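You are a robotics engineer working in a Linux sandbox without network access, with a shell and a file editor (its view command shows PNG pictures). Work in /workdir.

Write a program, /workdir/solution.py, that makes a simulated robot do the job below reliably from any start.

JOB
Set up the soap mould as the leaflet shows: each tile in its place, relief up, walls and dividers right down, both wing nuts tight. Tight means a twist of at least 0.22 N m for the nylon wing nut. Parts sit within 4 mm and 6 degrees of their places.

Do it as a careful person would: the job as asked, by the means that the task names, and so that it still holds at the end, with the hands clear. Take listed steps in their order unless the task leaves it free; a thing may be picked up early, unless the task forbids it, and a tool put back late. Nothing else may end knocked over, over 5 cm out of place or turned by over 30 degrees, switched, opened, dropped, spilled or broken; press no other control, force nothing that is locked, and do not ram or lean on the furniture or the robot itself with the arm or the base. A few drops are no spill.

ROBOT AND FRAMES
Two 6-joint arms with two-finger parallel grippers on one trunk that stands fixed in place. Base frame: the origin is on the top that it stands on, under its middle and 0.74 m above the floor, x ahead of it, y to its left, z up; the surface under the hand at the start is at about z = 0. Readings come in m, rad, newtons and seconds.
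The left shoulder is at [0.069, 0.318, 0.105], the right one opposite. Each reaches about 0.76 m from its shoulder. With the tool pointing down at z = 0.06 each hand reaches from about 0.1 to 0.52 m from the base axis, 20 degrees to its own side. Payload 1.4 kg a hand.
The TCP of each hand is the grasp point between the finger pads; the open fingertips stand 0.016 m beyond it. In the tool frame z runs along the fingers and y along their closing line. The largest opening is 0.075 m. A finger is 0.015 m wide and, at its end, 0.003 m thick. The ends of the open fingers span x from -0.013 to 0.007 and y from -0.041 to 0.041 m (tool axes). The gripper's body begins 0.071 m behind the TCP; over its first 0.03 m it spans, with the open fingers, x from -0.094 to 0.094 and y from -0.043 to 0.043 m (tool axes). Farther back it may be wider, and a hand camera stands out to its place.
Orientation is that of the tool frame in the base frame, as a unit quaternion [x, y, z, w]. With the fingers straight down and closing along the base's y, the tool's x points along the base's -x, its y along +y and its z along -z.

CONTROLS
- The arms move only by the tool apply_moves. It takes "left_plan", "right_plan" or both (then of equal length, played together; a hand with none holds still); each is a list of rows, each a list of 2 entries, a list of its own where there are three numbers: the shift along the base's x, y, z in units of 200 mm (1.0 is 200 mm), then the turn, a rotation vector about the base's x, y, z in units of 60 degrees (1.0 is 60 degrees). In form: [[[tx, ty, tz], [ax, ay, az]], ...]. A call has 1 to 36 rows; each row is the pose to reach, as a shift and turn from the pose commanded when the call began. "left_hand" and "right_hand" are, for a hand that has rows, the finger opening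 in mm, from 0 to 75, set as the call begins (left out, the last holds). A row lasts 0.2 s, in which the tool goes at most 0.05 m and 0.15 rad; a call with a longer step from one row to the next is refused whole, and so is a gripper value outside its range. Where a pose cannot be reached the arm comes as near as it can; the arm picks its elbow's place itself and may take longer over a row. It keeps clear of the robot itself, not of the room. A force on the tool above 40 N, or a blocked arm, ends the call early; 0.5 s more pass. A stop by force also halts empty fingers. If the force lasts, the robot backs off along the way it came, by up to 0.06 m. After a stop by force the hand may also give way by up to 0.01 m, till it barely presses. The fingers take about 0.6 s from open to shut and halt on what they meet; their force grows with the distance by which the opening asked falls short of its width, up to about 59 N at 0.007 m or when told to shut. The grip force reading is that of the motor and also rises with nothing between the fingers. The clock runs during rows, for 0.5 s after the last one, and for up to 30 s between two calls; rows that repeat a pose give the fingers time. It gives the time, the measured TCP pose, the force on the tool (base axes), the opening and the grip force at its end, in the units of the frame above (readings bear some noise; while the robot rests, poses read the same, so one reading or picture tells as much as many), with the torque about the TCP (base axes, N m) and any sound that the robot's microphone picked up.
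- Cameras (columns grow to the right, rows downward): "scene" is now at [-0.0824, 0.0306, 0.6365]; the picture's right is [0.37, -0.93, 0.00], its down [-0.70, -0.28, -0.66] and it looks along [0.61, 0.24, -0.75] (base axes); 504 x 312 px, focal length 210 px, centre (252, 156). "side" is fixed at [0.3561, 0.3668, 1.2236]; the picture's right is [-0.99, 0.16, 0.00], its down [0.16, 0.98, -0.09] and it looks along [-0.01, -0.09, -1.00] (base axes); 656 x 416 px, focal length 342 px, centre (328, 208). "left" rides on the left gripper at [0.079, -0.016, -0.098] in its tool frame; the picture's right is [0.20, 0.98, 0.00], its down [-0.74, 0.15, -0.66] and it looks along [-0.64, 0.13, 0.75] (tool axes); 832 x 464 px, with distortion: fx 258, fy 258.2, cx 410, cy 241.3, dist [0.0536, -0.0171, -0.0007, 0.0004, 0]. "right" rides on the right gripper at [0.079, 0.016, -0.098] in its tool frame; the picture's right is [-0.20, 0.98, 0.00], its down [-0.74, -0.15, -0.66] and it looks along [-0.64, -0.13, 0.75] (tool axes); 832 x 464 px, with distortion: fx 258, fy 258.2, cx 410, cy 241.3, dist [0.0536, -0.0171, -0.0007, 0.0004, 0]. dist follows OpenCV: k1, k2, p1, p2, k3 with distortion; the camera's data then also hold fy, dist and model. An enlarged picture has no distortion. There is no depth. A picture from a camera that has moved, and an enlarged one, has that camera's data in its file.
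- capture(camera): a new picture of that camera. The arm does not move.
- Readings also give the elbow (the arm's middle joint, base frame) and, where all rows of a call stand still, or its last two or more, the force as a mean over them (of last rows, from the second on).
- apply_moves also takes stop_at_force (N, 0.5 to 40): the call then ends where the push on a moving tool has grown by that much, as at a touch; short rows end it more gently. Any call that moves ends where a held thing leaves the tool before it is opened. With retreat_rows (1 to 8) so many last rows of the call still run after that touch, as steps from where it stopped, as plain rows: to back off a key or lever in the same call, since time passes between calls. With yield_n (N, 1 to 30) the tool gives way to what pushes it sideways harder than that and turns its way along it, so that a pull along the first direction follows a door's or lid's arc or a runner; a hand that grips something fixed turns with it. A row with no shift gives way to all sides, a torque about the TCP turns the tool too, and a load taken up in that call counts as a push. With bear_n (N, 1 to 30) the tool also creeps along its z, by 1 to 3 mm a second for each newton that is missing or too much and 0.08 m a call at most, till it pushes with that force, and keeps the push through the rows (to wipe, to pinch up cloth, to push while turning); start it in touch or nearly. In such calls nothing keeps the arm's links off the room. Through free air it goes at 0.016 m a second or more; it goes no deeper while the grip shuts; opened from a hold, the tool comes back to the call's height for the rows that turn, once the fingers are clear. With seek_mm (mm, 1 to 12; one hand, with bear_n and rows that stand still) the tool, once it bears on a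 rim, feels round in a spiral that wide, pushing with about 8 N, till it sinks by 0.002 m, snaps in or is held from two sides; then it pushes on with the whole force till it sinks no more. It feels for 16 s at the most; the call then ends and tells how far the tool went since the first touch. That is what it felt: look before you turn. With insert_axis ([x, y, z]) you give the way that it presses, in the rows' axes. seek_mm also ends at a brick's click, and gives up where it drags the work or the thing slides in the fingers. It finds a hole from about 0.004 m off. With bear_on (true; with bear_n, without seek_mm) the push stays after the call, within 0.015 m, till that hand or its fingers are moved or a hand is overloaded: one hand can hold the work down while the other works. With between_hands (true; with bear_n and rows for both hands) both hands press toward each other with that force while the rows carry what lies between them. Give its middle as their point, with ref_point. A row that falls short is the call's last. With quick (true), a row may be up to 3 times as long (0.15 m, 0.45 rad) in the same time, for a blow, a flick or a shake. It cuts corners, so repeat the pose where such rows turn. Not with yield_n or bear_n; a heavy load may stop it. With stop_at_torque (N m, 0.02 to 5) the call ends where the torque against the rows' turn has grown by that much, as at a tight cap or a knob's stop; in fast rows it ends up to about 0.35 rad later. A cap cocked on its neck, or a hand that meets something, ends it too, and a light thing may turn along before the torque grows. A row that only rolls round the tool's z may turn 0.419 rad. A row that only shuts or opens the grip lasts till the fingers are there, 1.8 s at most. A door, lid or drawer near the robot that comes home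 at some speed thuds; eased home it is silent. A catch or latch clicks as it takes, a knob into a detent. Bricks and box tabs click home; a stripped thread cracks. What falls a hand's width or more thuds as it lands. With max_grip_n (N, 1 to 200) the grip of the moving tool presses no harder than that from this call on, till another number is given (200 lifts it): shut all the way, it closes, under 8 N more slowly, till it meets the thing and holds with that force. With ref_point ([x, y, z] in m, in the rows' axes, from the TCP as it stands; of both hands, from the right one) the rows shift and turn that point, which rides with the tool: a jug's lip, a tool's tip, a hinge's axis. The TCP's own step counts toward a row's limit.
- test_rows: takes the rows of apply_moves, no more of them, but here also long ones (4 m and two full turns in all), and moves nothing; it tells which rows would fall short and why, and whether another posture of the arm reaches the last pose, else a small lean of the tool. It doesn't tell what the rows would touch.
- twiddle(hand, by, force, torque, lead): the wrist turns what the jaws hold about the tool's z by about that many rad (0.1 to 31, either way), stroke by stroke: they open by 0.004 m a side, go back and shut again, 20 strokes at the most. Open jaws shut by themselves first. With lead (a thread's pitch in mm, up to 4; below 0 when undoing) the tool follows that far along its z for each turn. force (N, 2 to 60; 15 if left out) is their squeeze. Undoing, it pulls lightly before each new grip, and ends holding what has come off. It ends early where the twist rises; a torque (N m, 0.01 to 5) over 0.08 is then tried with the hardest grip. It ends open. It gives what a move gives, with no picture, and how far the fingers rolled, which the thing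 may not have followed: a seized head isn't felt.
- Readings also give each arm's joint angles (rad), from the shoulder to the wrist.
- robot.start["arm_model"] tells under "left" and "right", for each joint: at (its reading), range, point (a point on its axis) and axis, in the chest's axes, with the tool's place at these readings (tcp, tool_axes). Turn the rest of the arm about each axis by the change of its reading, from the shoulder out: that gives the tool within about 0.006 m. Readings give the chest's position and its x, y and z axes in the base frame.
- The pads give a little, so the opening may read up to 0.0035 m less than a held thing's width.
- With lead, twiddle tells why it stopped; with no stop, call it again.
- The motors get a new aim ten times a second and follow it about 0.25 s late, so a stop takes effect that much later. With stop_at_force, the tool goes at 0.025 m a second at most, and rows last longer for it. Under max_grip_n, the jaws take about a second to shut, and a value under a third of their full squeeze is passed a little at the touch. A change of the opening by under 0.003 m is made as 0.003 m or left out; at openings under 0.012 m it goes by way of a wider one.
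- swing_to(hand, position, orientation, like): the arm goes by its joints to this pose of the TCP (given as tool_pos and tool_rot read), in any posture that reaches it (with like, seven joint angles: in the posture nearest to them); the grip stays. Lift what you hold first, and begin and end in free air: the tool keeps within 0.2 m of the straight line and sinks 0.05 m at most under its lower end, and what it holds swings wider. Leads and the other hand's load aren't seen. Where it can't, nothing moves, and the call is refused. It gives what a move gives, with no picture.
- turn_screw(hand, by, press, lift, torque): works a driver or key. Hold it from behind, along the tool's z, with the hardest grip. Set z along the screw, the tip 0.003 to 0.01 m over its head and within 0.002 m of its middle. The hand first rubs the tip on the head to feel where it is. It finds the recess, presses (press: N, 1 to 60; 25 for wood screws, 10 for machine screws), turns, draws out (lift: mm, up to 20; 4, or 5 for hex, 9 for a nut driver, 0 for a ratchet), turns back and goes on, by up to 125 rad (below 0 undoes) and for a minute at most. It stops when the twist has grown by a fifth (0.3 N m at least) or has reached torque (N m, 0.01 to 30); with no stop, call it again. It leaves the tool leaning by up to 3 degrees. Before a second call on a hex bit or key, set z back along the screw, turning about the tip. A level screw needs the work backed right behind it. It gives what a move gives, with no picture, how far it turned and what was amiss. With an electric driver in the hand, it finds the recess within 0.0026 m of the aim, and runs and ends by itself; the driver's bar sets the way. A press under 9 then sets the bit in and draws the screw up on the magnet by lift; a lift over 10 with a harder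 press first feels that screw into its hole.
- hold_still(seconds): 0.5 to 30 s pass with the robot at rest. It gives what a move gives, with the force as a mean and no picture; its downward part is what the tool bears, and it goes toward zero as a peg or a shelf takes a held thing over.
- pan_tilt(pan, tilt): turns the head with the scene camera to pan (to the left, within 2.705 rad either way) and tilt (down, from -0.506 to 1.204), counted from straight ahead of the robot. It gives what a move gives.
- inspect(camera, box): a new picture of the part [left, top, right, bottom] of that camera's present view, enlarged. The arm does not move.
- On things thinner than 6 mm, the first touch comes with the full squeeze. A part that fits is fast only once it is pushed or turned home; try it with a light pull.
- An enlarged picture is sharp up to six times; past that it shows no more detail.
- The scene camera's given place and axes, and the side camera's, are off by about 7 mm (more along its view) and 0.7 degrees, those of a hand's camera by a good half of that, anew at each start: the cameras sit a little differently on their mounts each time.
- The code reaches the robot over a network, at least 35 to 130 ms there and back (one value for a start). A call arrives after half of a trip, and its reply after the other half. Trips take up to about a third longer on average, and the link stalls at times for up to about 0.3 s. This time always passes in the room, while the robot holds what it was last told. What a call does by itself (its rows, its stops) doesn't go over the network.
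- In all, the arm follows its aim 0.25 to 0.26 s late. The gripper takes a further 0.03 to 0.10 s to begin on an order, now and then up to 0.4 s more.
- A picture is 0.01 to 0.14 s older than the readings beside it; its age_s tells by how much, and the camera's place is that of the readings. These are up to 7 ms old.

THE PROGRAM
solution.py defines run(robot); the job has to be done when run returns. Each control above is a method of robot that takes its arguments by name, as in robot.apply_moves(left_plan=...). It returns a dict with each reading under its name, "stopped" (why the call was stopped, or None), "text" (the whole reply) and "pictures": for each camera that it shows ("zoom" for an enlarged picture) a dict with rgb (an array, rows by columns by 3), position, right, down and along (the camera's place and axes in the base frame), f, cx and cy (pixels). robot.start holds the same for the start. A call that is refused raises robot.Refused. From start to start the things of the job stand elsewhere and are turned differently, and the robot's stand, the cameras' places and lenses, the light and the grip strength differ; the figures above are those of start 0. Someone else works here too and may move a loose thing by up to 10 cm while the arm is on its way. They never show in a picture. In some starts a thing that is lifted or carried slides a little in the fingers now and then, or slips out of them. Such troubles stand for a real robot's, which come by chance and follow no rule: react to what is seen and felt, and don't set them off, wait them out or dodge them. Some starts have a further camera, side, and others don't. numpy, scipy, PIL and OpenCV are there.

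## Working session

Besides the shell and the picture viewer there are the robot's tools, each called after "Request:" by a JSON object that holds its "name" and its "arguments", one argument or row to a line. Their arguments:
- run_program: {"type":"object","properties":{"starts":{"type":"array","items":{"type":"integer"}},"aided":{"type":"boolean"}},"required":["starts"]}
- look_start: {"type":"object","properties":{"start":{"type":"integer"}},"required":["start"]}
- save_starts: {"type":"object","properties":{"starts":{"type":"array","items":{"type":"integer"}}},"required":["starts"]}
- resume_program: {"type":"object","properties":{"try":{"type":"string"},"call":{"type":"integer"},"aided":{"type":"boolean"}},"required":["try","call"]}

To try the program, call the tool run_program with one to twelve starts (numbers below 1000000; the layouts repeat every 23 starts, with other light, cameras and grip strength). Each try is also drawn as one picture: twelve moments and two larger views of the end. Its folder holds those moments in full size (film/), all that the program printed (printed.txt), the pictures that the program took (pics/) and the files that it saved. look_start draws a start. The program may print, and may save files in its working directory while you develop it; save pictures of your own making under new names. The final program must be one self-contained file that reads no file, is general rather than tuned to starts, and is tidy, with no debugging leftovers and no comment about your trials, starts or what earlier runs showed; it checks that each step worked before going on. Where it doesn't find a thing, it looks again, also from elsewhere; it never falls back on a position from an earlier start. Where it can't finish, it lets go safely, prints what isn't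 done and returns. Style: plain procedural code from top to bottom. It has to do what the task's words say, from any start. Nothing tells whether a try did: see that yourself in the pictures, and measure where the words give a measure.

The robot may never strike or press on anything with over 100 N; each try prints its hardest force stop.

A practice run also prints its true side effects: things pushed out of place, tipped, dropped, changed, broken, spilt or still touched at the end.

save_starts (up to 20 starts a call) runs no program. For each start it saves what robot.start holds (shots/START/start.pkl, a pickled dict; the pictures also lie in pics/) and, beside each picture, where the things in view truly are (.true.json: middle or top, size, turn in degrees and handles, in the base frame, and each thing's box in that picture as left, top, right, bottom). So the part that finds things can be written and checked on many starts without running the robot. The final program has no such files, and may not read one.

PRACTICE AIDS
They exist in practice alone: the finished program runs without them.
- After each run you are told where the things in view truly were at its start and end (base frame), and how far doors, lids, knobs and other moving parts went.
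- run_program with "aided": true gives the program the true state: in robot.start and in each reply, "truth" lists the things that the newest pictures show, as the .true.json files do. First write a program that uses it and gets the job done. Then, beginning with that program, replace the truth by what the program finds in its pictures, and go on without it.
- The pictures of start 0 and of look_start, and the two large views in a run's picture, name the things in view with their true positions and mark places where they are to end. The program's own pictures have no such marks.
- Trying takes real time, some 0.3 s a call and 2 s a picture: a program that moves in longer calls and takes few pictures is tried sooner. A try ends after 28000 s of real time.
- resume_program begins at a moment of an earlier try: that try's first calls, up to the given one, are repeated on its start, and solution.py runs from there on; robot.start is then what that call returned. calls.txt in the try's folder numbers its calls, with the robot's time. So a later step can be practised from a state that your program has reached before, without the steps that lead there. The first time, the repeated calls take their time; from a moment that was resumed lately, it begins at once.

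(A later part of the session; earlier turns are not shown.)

```bash
cd /workdir; cat src/4_planning*
```

```text
# ---------------------------------------------------------------- keeping clear of things

def grid(xs, ys, zs, radius):
    return np.array([(x, y, z, radius) for x in xs for y in ys for z in zs], float) / 1000


def finger_balls():
    """Balls (x, y, z, radius) that cover a finger; y counts outward from its pad."""
    balls = []
    for z in (15.5, 13, 10, 7, 4, 1, -2.5, -6, -10):
        back, thickness = -5 - 0.79 * (16 - z), 3.1 + 0.174 * (16 - z)
        balls.append(grid(np.linspace(back + 0.5, 7, int((7 - back) / 5) + 2), (0.8, thickness - 0.5), [z], 0.5))
    for z, back, thickness in ((-16, -30, 9), (-23, -34, 12), (-31, -40, 15), (-39, -48, 19), (-47, -58, 23), (-55, -72, 27)):
        balls.append(grid(np.linspace(back + 3, 5, int((7 - back) / 9) + 2), (3.5, thickness - 3), [z], 4.5))
    return np.vstack(balls)


FINGER_BALLS = finger_balls()
PALM_BALLS = np.vstack([grid(np.linspace(-80, -6, 5), np.linspace(-42, 42, 5), [-80], 17),
                        grid([-44], [0], (-120, -160, -200, -240), 50), grid((15, 35, 55), (-8, 8), [-122], 16)])
FOREARM_BALLS, WRIST_BALLS = grid([0], [0], (0, 70, 130, 190, 252), 48), grid((-58, -30, 0), [0], [74], 36)


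def hand_balls(arm, opening):
    camera = grid([83], [-16 * SIDE[arm]], [-103], 25)
    return np.vstack([(FINGER_BALLS + [0, opening / 2, 0, 0]) * [1, k, 1, 1] for k in (-1, 1)] + [PALM_BALLS, camera])


def part_balls(kind, in_hand):
    low, high = SHAPES[kind]["box"] * 1000
    balls = grid(*[np.linspace(a, b, int((b - a) / 12) + 2) for a, b in zip(low, high)], 0)
    balls[:, :3] = apply(in_hand, balls[:, :3])
    return balls


def block_at(T, box):
    """An obstacle: the box (low corner, high corner) in the frame T."""
    box = np.asarray(box, float)
    T, half = T @ pose(p=box.mean(0)), (box[1] - box[0]) / 2
    extent = np.abs(T[:3, :3]) @ half
    return T, half, T[:3, 3] - extent, T[:3, 3] + extent


ROBOT_BLOCKS = ([block_at(pose(ry(-0.31), (-0.006, 0, 0.15)), [[-0.08, -0.035, -0.05], [0, 0.035, 0.55]]),
                 block_at(pose(), [[-0.05, -0.04, 0], [0.025, 0.04, 0.115]]), block_at(pose(), [[-0.05, -0.055, 0], [0.055, 0.055, 0.04]])]
                + [block_at(pose(p=arm_foot(arm)), box) for arm in ARMS
                   for box in ([[-0.05, -0.05, 0], [0.06, 0.05, 0.15]], [[-0.04, -0.1, 0], [0.04, 0.1, 0.022]])])
FINGER_BOXES = np.array([[(-18, 0, 0), (7.5, 6.2, 16)], [(-30.5, 0, -16), (7.5, 9, 0)],
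                         [(-45, 0, -36), (8, 19, -16)], [(-74, 0, -60), (8, 29, -36)]]) / 1000
BODY_BOXES = np.array([[(-97, -60, -97), (11, 60, -60)], [(-94, -50, -290), (6, 50, -97)], [(0, -41, -140), (108, 41, -78)]]) / 1000
BENCH, CELL = np.array([[0.03, -0.72], [0.78, 0.92]]), 0.004
UNSEEN = block_at(pose(), [[0.12, -1, 0], [1, 1, 0.085]])


def hand_blocks(T, opening):
    fingers = [np.sort((box + [0, opening / 2, 0]) * [1, k, 1], 0) for box in FINGER_BOXES for k in (-1, 1)]
    return [block_at(T, box) for box in fingers + list(BODY_BOXES)]


def link_blocks(job, arm, q):
    frames = job["stand"][arm] @ links(arm, q + job["joint_error"][arm])
    return [block_at(T, mask["box"]) for T, mask in zip(frames, (LINK_MASK, LINK_MASK, WRIST_MASK))]


def free_of_clutter(clutter, xy):
    """How far each point lies from the bench's edges and from the things on it that are not part of the job."""
    return sample(clutter, (xy - BENCH[0])[..., ::-1] / CELL)


def obstacles(job, without=()):
    blocks = ROBOT_BLOCKS + job["walls"] + [UNSEEN] * (not job["calibrated"])
    for name, T in job["poses"].items():
        if name not in without:
            solid = SHAPES[job["kind"][name]]
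            blocks = blocks + [block_at(T, box) for box in (solid["boxes"] if name in ("base", "rack") else [solid["box"]])]
    return {"blocks": blocks, "clutter": job["clutter"]}


def clearance(poses, balls, around, most=0.04, bench=True):
    """For each pose, the least gap between the balls that it carries and the bench or the obstacles."""
    points = balls[:, :3] @ poses[:, :3, :3].transpose(0, 2, 1) + poses[:, None, :3, 3]
    radius, height = np.broadcast_to(balls[:, 3], points.shape[:2]), points[..., 2]
    gap = np.minimum((height - radius).min(1), most) if bench else np.full(len(poses), most)
    if "clutter" in around:
        beside = free_of_clutter(around["clutter"], points[..., :2]) + 0.3 * np.maximum(height - 0.08, 0)
        gap = np.minimum(gap, (np.maximum(beside, height - 0.32) - radius).min(1))
    low, high = (points - radius[..., None]).min(1) - most, (points + radius[..., None]).max(1) + most
    for T, half, block_low, block_high in around.get("blocks", []):
        near = np.nonzero((low < block_high).all(1) & (high > block_low).all(1))[0]
        if len(near):
            out = np.abs((points[near] - T[:3, 3]) @ T[:3, :3]) - half
            gap[near] = np.minimum(gap[near], (norm(np.maximum(out, 0)) + np.minimum(out.max(2), 0) - radius[near]).min(1))
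    return gap


def room_for_arm(job, arm, q, around):
    _, fore, wrist = (job["stand"][arm] @ T for T in links(arm, q + job["joint_error"][arm]))
    return np.minimum(clearance(fore, FOREARM_BALLS, around), clearance(wrist, WRIST_BALLS, around))


def route(job, arm, start, end, balls, around):
    """A list of joint angles from start to end that goes up, across and down again, the room along it, and what room it lacks."""
    def rise(q, height):
        T = tool_for(job, arm, q)
        steps = np.arange(0.01, height - T[2, 3], 0.01)
        higher = joints_for(job, arm, pose(p=np.outer(steps, [0, 0, 1])) @ T)[0]
        return np.vstack([q, np.clip(higher, Q_LOW + 0.02, Q_HIGH - 0.02)])

    def across(a, b):
        return np.linspace(a, b, int(np.abs(b - a).max() / 0.035) + 2)

    best = None
    for height, drawn_in in ((0, 0), (0.07, 0), (0.11, 0), (0.15, 0), (0.19, 0), (0.24, 0), (0.19, 0.5), (0.24, 0.5), (0.3, 0), (0.3, 0.9)):
        up, down = rise(start, height), rise(end, height)[::-1]
        corners = [up[-1], down[0]]
        if drawn_in:
            corners[1:1] = [q + drawn_in * np.array([0, 1, 1, 0, 0, 0]) * ([0, -0.5, 1.9, 0, 0, 0] - q) for q in corners]
        path = np.vstack([up] + [across(a, b) for a, b in zip(corners, corners[1:])] + [down])
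        tools = tool_for(job, arm, path)
        room = np.minimum(clearance(tools, balls, around), room_for_arm(job, arm, path, around))
        gone = np.r_[0, np.cumsum(norm(np.diff(tools[:, :3, 3], axis=0)) + 0.1 * norm(np.diff(path[:, 3:], axis=0)))]
        wanted = np.minimum(0.02, np.minimum(room[0] - 0.002 + 0.2 * gone, room[-1] - 0.002 + 0.2 * (gone[-1] - gone)))
        lack = (wanted - room).max()
        if best is None or lack < best[2] - 0.001:
            best = path, room, lack
        if lack <= 0.001:
            break
    return best


# ---------------------------------------------------------------- grasps

def grasps_across(kind, axis, box, anchors, angles, least_area):
    """Tool poses in a part's frame that close along axis on the box (mm), the fingertips at the anchors."""
    box, found = np.array(box, float).reshape(3, 2).T / 1000, []
    pad = np.array([(x, 0, z) for z in np.arange(15, -20, -2.0) for x in np.arange(6.5, -5 - 0.79 * (16 - z), -2.0)]) / 1000
    closing, first = np.eye(3)[axis], np.eye(3)[2 if axis < 2 else 0]
    for sign in (-1, 1):
        for angle in angles:
            along = rot(closing * angle) @ -first
            R = np.c_[np.cross(sign * closing, along), sign * closing, along]
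            for anchor in anchors(along):
                T = pose(R, np.array(anchor) / 1000 - R @ [0.001, 0, 0.016])
                touch = apply(T, pad)
                touch = touch[((touch >= box[0]) & (touch <= box[1])).all(1)]
                if len(touch) * 4 >= least_area:
                    lever = touch.mean(0) - middle(kind)
                    lever[2] *= 0.3
                    span = max(SHAPES[kind]["box"][1] - SHAPES[kind]["box"][0])
                    cost = 100 / min(len(touch) * 4, 330) + (norm(lever) / (0.012 + 0.12 * span)) ** 2
                    found.append((T, box[1, axis] - box[0, axis], cost + 1.5 * (box[1, axis] - box[0, axis] > 0.06)))
    return found


def grasp_table(kind):
    def at(xs, ys, zs):
        return lambda along: [(x, y, z) for x in xs for y in ys for z in zs]

    def on_wings(along):
        (y, z), (way_y, way_z) = np.abs(along[1:]), np.sign(along[1:])
        if z > 0.88:
            return [[0, 0, 15.5] + 7.5 * along]
        return [(0, way_y * (6.3 - 6.2 * z), 15.5 + way_z * 6.2 * y * min(1, 2 * z))]

    def on_edges(xs, reach):
        return lambda along: [(x, np.sign(along[1]) * (reach - 6.3 * abs(along[0])), 25) for x in xs]

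    angles = np.radians(np.arange(0, 360, 7.5 if kind == "nut" else 10))
    if kind in TILES:
        box = (-33.5, 33.5, -23.5, 23.5, 0, 13)
        ways = [(1, box, at((-18, 0, 18), [0], (3.8, 6.5, 9.2)), 70), (0, box, at([0], (-10, 0, 10), (3.8, 6.5, 9.2)), 70)]
    elif kind == "wall":
        box = (-140, 140, -7, 7, 0, 50)
        ways = [(1, box, at((-85, -60, -18, 0, 18, 60, 85), [0], [25]), 150), (2, box, on_edges((-128, -100, -70, -35, 0, 35, 70, 100, 128), 4.5), 90)]
    elif kind == "block":
        box = (-15, 15, -51, 51, 0, 50)
        ways = [(0, box, at([0], (-30, -15, 0, 15, 30), (18, 25, 32)), 150), (2, box, at((-3, 3), (-36, -20, 20, 36), [25]), 150)]
    elif kind == "long divider":
        box = (-111.5, 111.5, -2, 2, 0, 50)
        ways = [(1, box, at((-70, -12, 0, 12, 70), [0], (18, 25, 32)), 150), (2, box, on_edges((-100, -80, -58, -12, 12, 58, 80, 100), 1.2), 20)]
    elif kind == "short divider":
        box = (-55.5, 55.5, -2, 2, 0, 50)
        ways = [(1, box, at((-36, -28, -20, -12, 12, 20, 28, 36), [0], (18, 27, 34)), 150), (2, box, on_edges((-46, -32, -18, 18, 32, 46), 1.2), 20)]
    elif kind == "cleat":
        box = (-15, 15, -78, 78, 10, 24)
        ways = [(0, box, at([0], (-60, -40, -20, 0, 20, 40, 60), (13, 16, 19)), 90), (2, box, at((-5, 5), (-45, -20, 20, 45), [17]), 120)]
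    else:
        ways = [(0, (-19, 19, -7, 7, 10, 21), on_wings, 20)]
    found = [g for axis, box, anchors, area in ways for g in grasps_across(kind, axis, box, anchors, angles, area)]
    tools, widths, costs = (np.array(column) for column in zip(*found))
    body = np.vstack([PALM_BALLS] + [hand_balls(arm, 0)[-1:] for arm in ARMS])
    free = clearance(tools, body, {"blocks": [block_at(pose(), SHAPES[kind]["box"])]}, bench=False) > 0.001
    upright = np.max([-(turn @ tools)[:, 2, 2] for turn in alike(kind)], 0) > 0.75
    return {"tool": tools[free], "width": widths[free], "cost": costs[free], "upright": upright[free]}


GRASPS = {kind: grasp_table(kind) for kind in ENTRY}
BACK_OFF = shift(0, 0, -0.045)


def grasp_at(kind, a, index):
    return {"arm": ARMS[a], "index": index, "tool": GRASPS[kind]["tool"][index], "width": GRASPS[kind]["width"][index]}


def room_for_hand(arm, tools, width, around):
    """The least gap that the hand, open by width, keeps on its way in to each tool pose."""
    return np.min([clearance(tools @ shift(0, 0, -back), hand_balls(arm, width), around, 0.012, False) for back in (0, 0.02, 0.045)], 0)


def jaws_for(arm, T, width, around):
    """How wide to open around a part: about halfway to its neighbours."""
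    return min(width + np.clip(room_for_hand(arm, T[None], width, around)[0] * 1.5, 0.003, 0.018), 0.075)


def reach_cost(job, arm, tools, lift):
    """What it costs an arm to work at these tool poses and above them; infinite where it cannot."""
    margin = np.min([joints_for(job, arm, T)[1] for T in (tools, shift(0, 0, lift) @ tools, tools @ shift(0, 0, -0.025))], 0)
    lean = np.arccos(np.clip(-tools[..., 2, 2], -1, 1))
    return np.where((margin > 0.025) & (lean < 1.1), 0.1 / np.clip(margin + 0.02, 0.01, 0.3) + (lean / 0.6) ** 2, np.inf)


def roll_of(T):
    return np.arctan(T[2, 0] / T[2, 1])


def as_gripped(kind, T):
    """The pose that a part's grasps go by. A lying nut may have rolled onto a wing; the hand follows that slope only a little."""
    if not lies_flat(kind, T):
        return T
    return pose(T[:3, :3] @ rz(-0.7 * roll_of(T)), np.r_[T[:2, 3], 0.0075 + 0.007 * abs(roll_of(T))])


def grasp_costs(job, name, T, around, seat=False, only=None):
    """The cost of each grasp (arms by grasps) for taking or leaving a part at the pose T."""
    kind = job["kind"][name]
    table = GRASPS[kind]
    tools = as_gripped(kind, T) @ table["tool"]
    costs = np.array([reach_cost(job, arm, tools, ENTRY[kind] + 0.008 if seat else 0.025) for arm in ARMS]) + table["cost"] / 2
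    if only is not None:
        costs[~only] = np.inf
    for row, arm in zip(costs, ARMS):
        for width in np.unique(table["width"][np.isfinite(row)]):
            k = np.nonzero(np.isfinite(row) & (table["width"] == width))[0]
            room, over_bench = room_for_hand(arm, tools[k], width, around), clearance(tools[k], hand_balls(arm, width), {}, 0.004)
            room = np.minimum(room, room_for_arm(job, arm, joints_for(job, arm, tools[k])[0], around) - 0.006)
            cramped = (1 if seat else 3) * (1 - room / 0.012) ** 2 + 0.4 * (1 - over_bench / 0.004) ** 2
            row[k] += np.where(np.minimum(room, over_bench) > 0.0002, cramped, np.inf)
    return costs


def spots_for(kind, rests, around):
    """Free places on the bench for a part: its poses when let go, its poses at rest, and how cramped each place is.

    rests holds pairs of turns, as let go and as at rest."""
    places = [(x, y) for x in np.arange(0.14, 0.53, 0.035) for y in np.arange(-0.48, 0.6, 0.04)]
    shifts, spots = pose(p=np.c_[places, np.zeros(len(places))]), []
    balls = part_balls(kind, pose())
    for yaw in np.arange(12) * np.pi / 6:
        for held, rest in rests:
            held, rest = (shifts @ resting(kind, rz(yaw) @ R) for R in (held, rest))
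            room = clearance(rest, balls, around, bench=False)
            spots += [(held[k], rest[k], 2 * (1 - room[k] / 0.04) ** 2) for k in np.nonzero(room > 0.014)[0]]
    spots = [spots[k] for k in np.random.default_rng(0).permutation(len(spots))[:900]]
    return [np.array(column) for column in zip(*spots)]


def seat_costs(job, name, seat, around):
    """The poses in which a part fits a seat, and for each the costs of leaving it there."""
    kind = job["kind"][name]
    turns = [pose(rz(a)) for a in np.arange(12) * np.pi / 6] if kind == "nut" else alike(kind)
    goals = [job["poses"]["base"] @ seat @ turn for turn in turns]
    return goals, np.array([grasp_costs(job, name, goal, around, seat=True) for goal in goals])


def shunned(job, kind):
    """An extra cost for each grasp (arms by grasps) that is much like one which has failed."""
    tools = GRASPS[kind]["tool"]
    costs = np.zeros((len(ARMS), len(tools)))
    for failed in job["failed"].get(kind, []):
        gap = norm(tools[:, :3, 3] - failed["tool"][:3, 3]) / 0.03 + norm((tools[:, :3, :3] - failed["tool"][:3, :3]).reshape(-1, 9))
        costs[ARMS.index(failed["arm"])] += 2 * np.maximum(1 - gap, 0)
    return costs


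# ---------------------------------------------------------------- planning a move
# A plan names a part, a grasp and the part's goal. There it goes into a seat, to the other hand's next grasp, or onto the bench.

def plan_by_way_of_bench(job, name, taking, leaving, around):
    """The first of several moves that bring a part to its seat with new grips in between, or None."""
    kind = job["kind"][name]
    table, rests = GRASPS[kind], [(np.eye(3), np.eye(3))]
    if kind == "nut":
        rests = [(rx(a), np.eye(3)) for a in np.radians([-15, 0, 15])] + [(rx(np.pi / 2),) * 2]
    spots = spots_for(kind, [[R @ turn[:3, :3] for R in pair] for pair in rests for turn in alike(kind)], around)
    if not spots or kind in DIVIDERS:
        return None
    held, rest, cramped = spots
    useful = [np.argsort(row)[:min(np.isfinite(row).sum(), 25)] for row in np.vstack([taking, leaving])]
    common = np.argsort(table["cost"] + 9 * ~table["upright"] * (kind != "nut") + np.random.default_rng(0).random(len(table["cost"])))
    for more, most_moves in ((0, 2), (200, 4)):
        k = np.unique(np.concatenate(useful + [common[:more]]))
        put, take = (np.vstack([bench_costs(job, kind, poses[n:n + 100], k) for n in range(0, len(poses), 100)]) for poses in (held, rest))
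        to_go = leaving[:, k]
        for _ in range(1, most_moves):
            onward = take + to_go
            total = (taking[:, k] + put).min((1, 2)) + onward.min((1, 2)) + cramped
            best = {"cost": np.inf}
            for n in np.argsort(total)[:40]:
                if best["cost"] <= total[n] + 1.0:
                    break
                only = np.zeros(taking.shape, bool)
                only[:, k] = np.isfinite(onward[n])
                after = (grasp_costs(job, name, rest[n], around, only=only)[:, k] + to_go).min()
                first = taking + grasp_costs(job, name, held[n], around, only=np.isfinite(taking))
                if first.min() + after + cramped[n] < best["cost"]:
                    grasp = grasp_at(kind, *np.unravel_index(first.argmin(), first.shape))
                    best = {"name": name, "grasp": grasp, "goal": held[n], "cost": first.min() + after + cramped[n]}
            if "name" in best:
                return best
            to_go = (put + (onward.min((1, 2)) + cramped)[:, None, None]).min(0)
    return None


def bench_costs(job, kind, poses, k):
    """The costs (poses by arms by grasps) of the grasps k for a part on the bench, as if nothing stood near it."""
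    tools, over_bench = np.array([as_gripped(kind, T) for T in poses])[:, None] @ GRASPS[kind]["tool"][k], {}
    tilts = [tuple(np.round(T[2], 4)) for T in poses]
    for tilt, row in zip(tilts, tools):
        if tilt not in over_bench:
            over_bench[tilt] = np.where(clearance(row, hand_balls("left", 0.05), {}) > 0.0002, GRASPS[kind]["cost"][k] / 2, np.inf)
    return np.stack([reach_cost(job, arm, tools, 0.025) + [over_bench[tilt] for tilt in tilts] for arm in ARMS], 1)


HAND_OVER_GAP, HAND_OVER_BACK = 0.02, 0.07


def room_between_hands(kind, given, k):
    """How near two hands come when one, with each of the grasps k, takes a part from the other's grasp."""
    tools, widths, room = GRASPS[kind]["tool"][k], GRASPS[kind]["width"][k], np.full(len(k), 0.03)
    for width in np.unique(widths):
        n = widths == width
        for back in shift(0, 0, 0), shift(0, 0, -HAND_OVER_BACK / 2), shift(0, 0, -HAND_OVER_BACK):
            coming = clearance(tools[n] @ back, hand_balls(other_arm(given["arm"]), min(width + HAND_OVER_GAP, 0.075)),
                               {"blocks": hand_blocks(given["tool"], given["width"])}, 0.03, False)
            going = clearance(inv(tools[n]) @ given["tool"] @ back, hand_balls(given["arm"], min(given["width"] + HAND_OVER_GAP, 0.075)),
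                              {"blocks": hand_blocks(pose(), width)}, 0.03, False)
            room[n] = np.min([room[n], coming, going], 0)
    return room


def margin_to_meet(job, arm, tools):
    return np.minimum(joints_for(job, arm, tools)[1], joints_for(job, arm, tools @ shift(0, 0, -HAND_OVER_BACK))[1])


def room_to_meet(job, tools, around):
    """The least gap that both arms, with their tools at these poses or drawn back, keep from all else and from each other's links."""
    room = []
    for arm in ARMS:
        other, poses = other_arm(arm), np.array([tools[arm], tools[arm] @ shift(0, 0, -HAND_OVER_BACK)])
        near = dict(around, blocks=around["blocks"] + link_blocks(job, other, joints_for(job, other, tools[other])[0]))
        room += [clearance(poses, hand_balls(arm, 0.06), near), room_for_arm(job, arm, joints_for(job, arm, poses)[0], near)]
    return np.min(room)


def plan_by_way_of_other_hand(job, name, taking, leaving, around):
    """A move that passes a part from hand to hand in the air, so that it can be turned any way; or None."""
    kind, rng = job["kind"][name], np.random.default_rng(job["setbacks"])
    table, options = GRASPS[kind], []
    onward = np.minimum(leaving, np.where(table["upright"], 12 + table["cost"], np.inf))
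    airborne = pose(Rotation.random(12000, rng).as_matrix(), rng.uniform((0.18, -0.25, 0.08), (0.46, 0.3, 0.26), (12000, 3)))
    reached = [airborne[margin_to_meet(job, arm, airborne) > 0.12] for arm in ARMS]
    for flat in np.argsort((taking + 2.5 * rng.random(taking.shape)).ravel())[:min(np.isfinite(taking).sum(), 20)]:
        a, g = np.unravel_index(flat, taking.shape)
        given = grasp_at(kind, a, g)
        k = np.argsort(onward[1 - a] + rng.random(len(onward[0])))[:min(np.isfinite(onward[1 - a]).sum(), 160)]
        room = room_between_hands(kind, given, k)
        k, room = k[room > 0.007][:40], room[room > 0.007][:40]
        goals = reached[a] @ inv(given["tool"])
        margin = np.minimum(margin_to_meet(job, ARMS[1 - a], goals[:, None] @ table["tool"][k]), margin_to_meet(job, ARMS[a], reached[a])[:, None])
        centre = goals[:, :3, :3] @ middle(kind) + goals[:, :3, 3]
        over_mould = np.clip(1.6 - norm(apply(inv(job["poses"]["base"]), centre)[:, :2] / [0.2, 0.12]), 0, 1)
        cost = np.where(margin > 0.08, 0.3 / np.clip(margin, 0.01, 0.4), np.inf) + (12 * centre[:, 2] + 2 * over_mould)[:, None]
        cost += taking[a, g] + onward[1 - a, k] + 3 * (1 - room / 0.03) ** 2
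        best = np.unravel_index(np.argsort(cost.ravel())[:min(np.isfinite(cost).sum(), 60)], cost.shape)
        options += [{"name": name, "grasp": given, "goal": goals[n], "next grasp": grasp_at(kind, 1 - a, k[m]), "cost": cost[n, m]} for n, m in zip(*best)]
    for plan in sorted(options, key=lambda plan: plan["cost"]):
        tools = {grasp["arm"]: plan["goal"] @ grasp["tool"] for grasp in (plan["grasp"], plan["next grasp"])}
        if clearance(plan["goal"][None], part_balls(kind, pose()), around)[0] > 0.025 and room_to_meet(job, tools, around) > 0.022:
            return plan
    return None


def rough_grasp(job, name):
    """Any grip that gets hold of a part, askew if need be: for one that lies too far off or too awkwardly. None if there is none."""
    kind, T, rng, n = job["kind"][name], job["poses"][name], np.random.default_rng(job["setbacks"]), 30000
    half = np.ptp(SHAPES[kind]["box"], axis=0) / 2
    narrow = T[:3, :3].T[half < 0.035]
    closing = np.vstack([rng.choice(np.vstack([narrow, -narrow]), n // 3), rz(rng.uniform(0, 2 * np.pi, n - n // 3))[:, 1]])
    down = closing * closing[:, 2:] - [0, 0, 1] + 1e-9
    along = np.einsum("nij,nj->ni", rot(closing * rng.uniform(-1.1, 1.1, (n, 1))), down / norm(down)[:, None])
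    tips, across = rng.uniform(-1, 1, (n, 3)) * np.maximum(0.8 * half, half - 0.006), closing @ T[:3, :3] + 1e-9
    ends = np.sort([(-half - tips) / across, (half - tips) / across], 0)
    tips = apply(T, middle(kind) + tips + across * (ends[0].max(1) + ends[1].min(1))[:, None] / 2)
    R = np.stack([np.cross(closing, along), closing, along], -1)
    tools = pose(R, tips - R @ [0.001, 0, 0.016])
    skew = np.arccos(np.minimum(np.abs(closing @ narrow.T).max(1), 1))
    fitness = (skew / 0.4) ** 2 + (norm(tips - 0.008 * along - apply(T, middle(kind))) / (0.005 + 0.25 * half.max())) ** 2
    fitness[tips[:, 2] < 0.0015 + 0.0063 * np.abs(R[:, 2, 0])] = np.inf
    around, best = obstacles(job), {"cost": np.inf}
    for arm in ARMS:
        costs = fitness + reach_cost(job, arm, tools, 0.025)
        k = np.argsort(costs)[:min(np.isfinite(costs).sum(), 500)]
        for width in (0.025, 0.045, 0.06, 0.075) if len(k) else ():
            room = np.minimum(room_for_hand(arm, tools[k], width, around), room_for_arm(job, arm, joints_for(job, arm, tools[k])[0], around))
            clear = (room > 0.001) & (clearance(tools[k], hand_balls(arm, width), {}) > 0.0003)
            cost = np.where(clear, costs[k] + 5 * (1 - np.minimum(room / 0.006, 1)) ** 2, np.inf)
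            if cost.min() < best["cost"]:
                tool = inv(as_gripped(kind, T)) @ tools[k[cost.argmin()]]
                best = {"arm": arm, "index": None, "tool": tool, "width": width - 0.003, "cost": cost.min()}
    return best if "arm" in best else None


def plan_aside(job, name, grasp):
    """A move that lays a part, much as it is turned now, at a free place within easy reach; or None."""
    kind, T, arm, around = job["kind"][name], job["poses"][name], grasp["arm"], obstacles(job, [name])
    level = levelled(kind, T)[0][:3, :3]
    spots = spots_for(kind, [(level, level), (T[:3, :3], level)], around)
    if not spots:
        return None
    held, rest, cramped = spots
    tools = np.array([as_gripped(kind, goal) for goal in held]) @ grasp["tool"]
    centre = rest[:, :3, :3] @ middle(kind) + rest[:, :3, 3]
    cost = reach_cost(job, arm, tools, 0.025) + 2 * cramped + 20 * (held[:, :3, :3] @ middle(kind) + held[:, :3, 3] - centre)[:, 2]
    cost += 4 * norm(centre - T[:3, 3]) + 40 * np.maximum(np.abs(norm(centre - arm_foot(arm)) - 0.3) - 0.06, 0)
    for k in np.argsort(cost)[:np.isfinite(cost).sum()]:
        room = min(room_for_hand(arm, tools[k:k + 1], 0.075, around)[0], room_for_arm(job, arm, joints_for(job, arm, tools[k:k + 1])[0], around)[0])
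        if room > 0.008 and clearance(tools[k:k + 1], hand_balls(arm, grasp["width"]), {})[0] > -0.003:
            return {"name": name, "grasp": grasp, "goal": held[k], "cost": cost[k], "rough": True}
    return None


def plan_move(job, names, seats):
    """The best next move for one of the named parts toward one of the seats (kind, pose on the base), or None."""
    options, known, held = [], {}, job["held"]
    for name in names:
        kind, around = job["kind"][name], obstacles(job, [name])
        taking = shunned(job, kind) + (np.inf if held else grasp_costs(job, name, job["poses"][name], around))
        if held and held["index"] is not None and held["setbacks"] < 2:
            taking[ARMS.index(held["arm"]), held["index"]] = 0
        for n in [n for n, (other, _) in enumerate(seats) if other == kind]:
            known[n] = known.get(n) or seat_costs(job, name, seats[n][1], around)
            goals, leaving = known[n]
            total = taking + leaving
            k, a, g = np.unravel_index(total.argmin(), total.shape)
            plan = {"name": name, "grasp": grasp_at(kind, a, g), "goal": goals[k], "seat": seats[n][1], "cost": total.min()}
            options.append((plan, taking, leaving.min(0) + shunned(job, kind), around))
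    options = [option for option in options if np.isfinite(option[1].min() + option[2].min())]
    options.sort(key=lambda option: (option[0]["cost"], option[1].min() + option[2].min()))
    for plan, taking, leaving, around in options:
        detour = plan["cost"] > 9 and plan_by_way_of_bench(job, plan["name"], taking, leaving, around)
        if detour and detour["cost"] / 2 + 2 < plan["cost"]:
            return detour
        if np.isfinite(plan["cost"]):
            return plan
    for plan, taking, leaving, around in options:
        plan = plan_by_way_of_other_hand(job, plan["name"], taking, leaving, around)
        if plan:
            return plan
    for name in names:
        grasp = held or rough_grasp(job, name)
        plan = grasp and plan_aside(job, name, grasp)
        if plan:
            return plan
    return None
```

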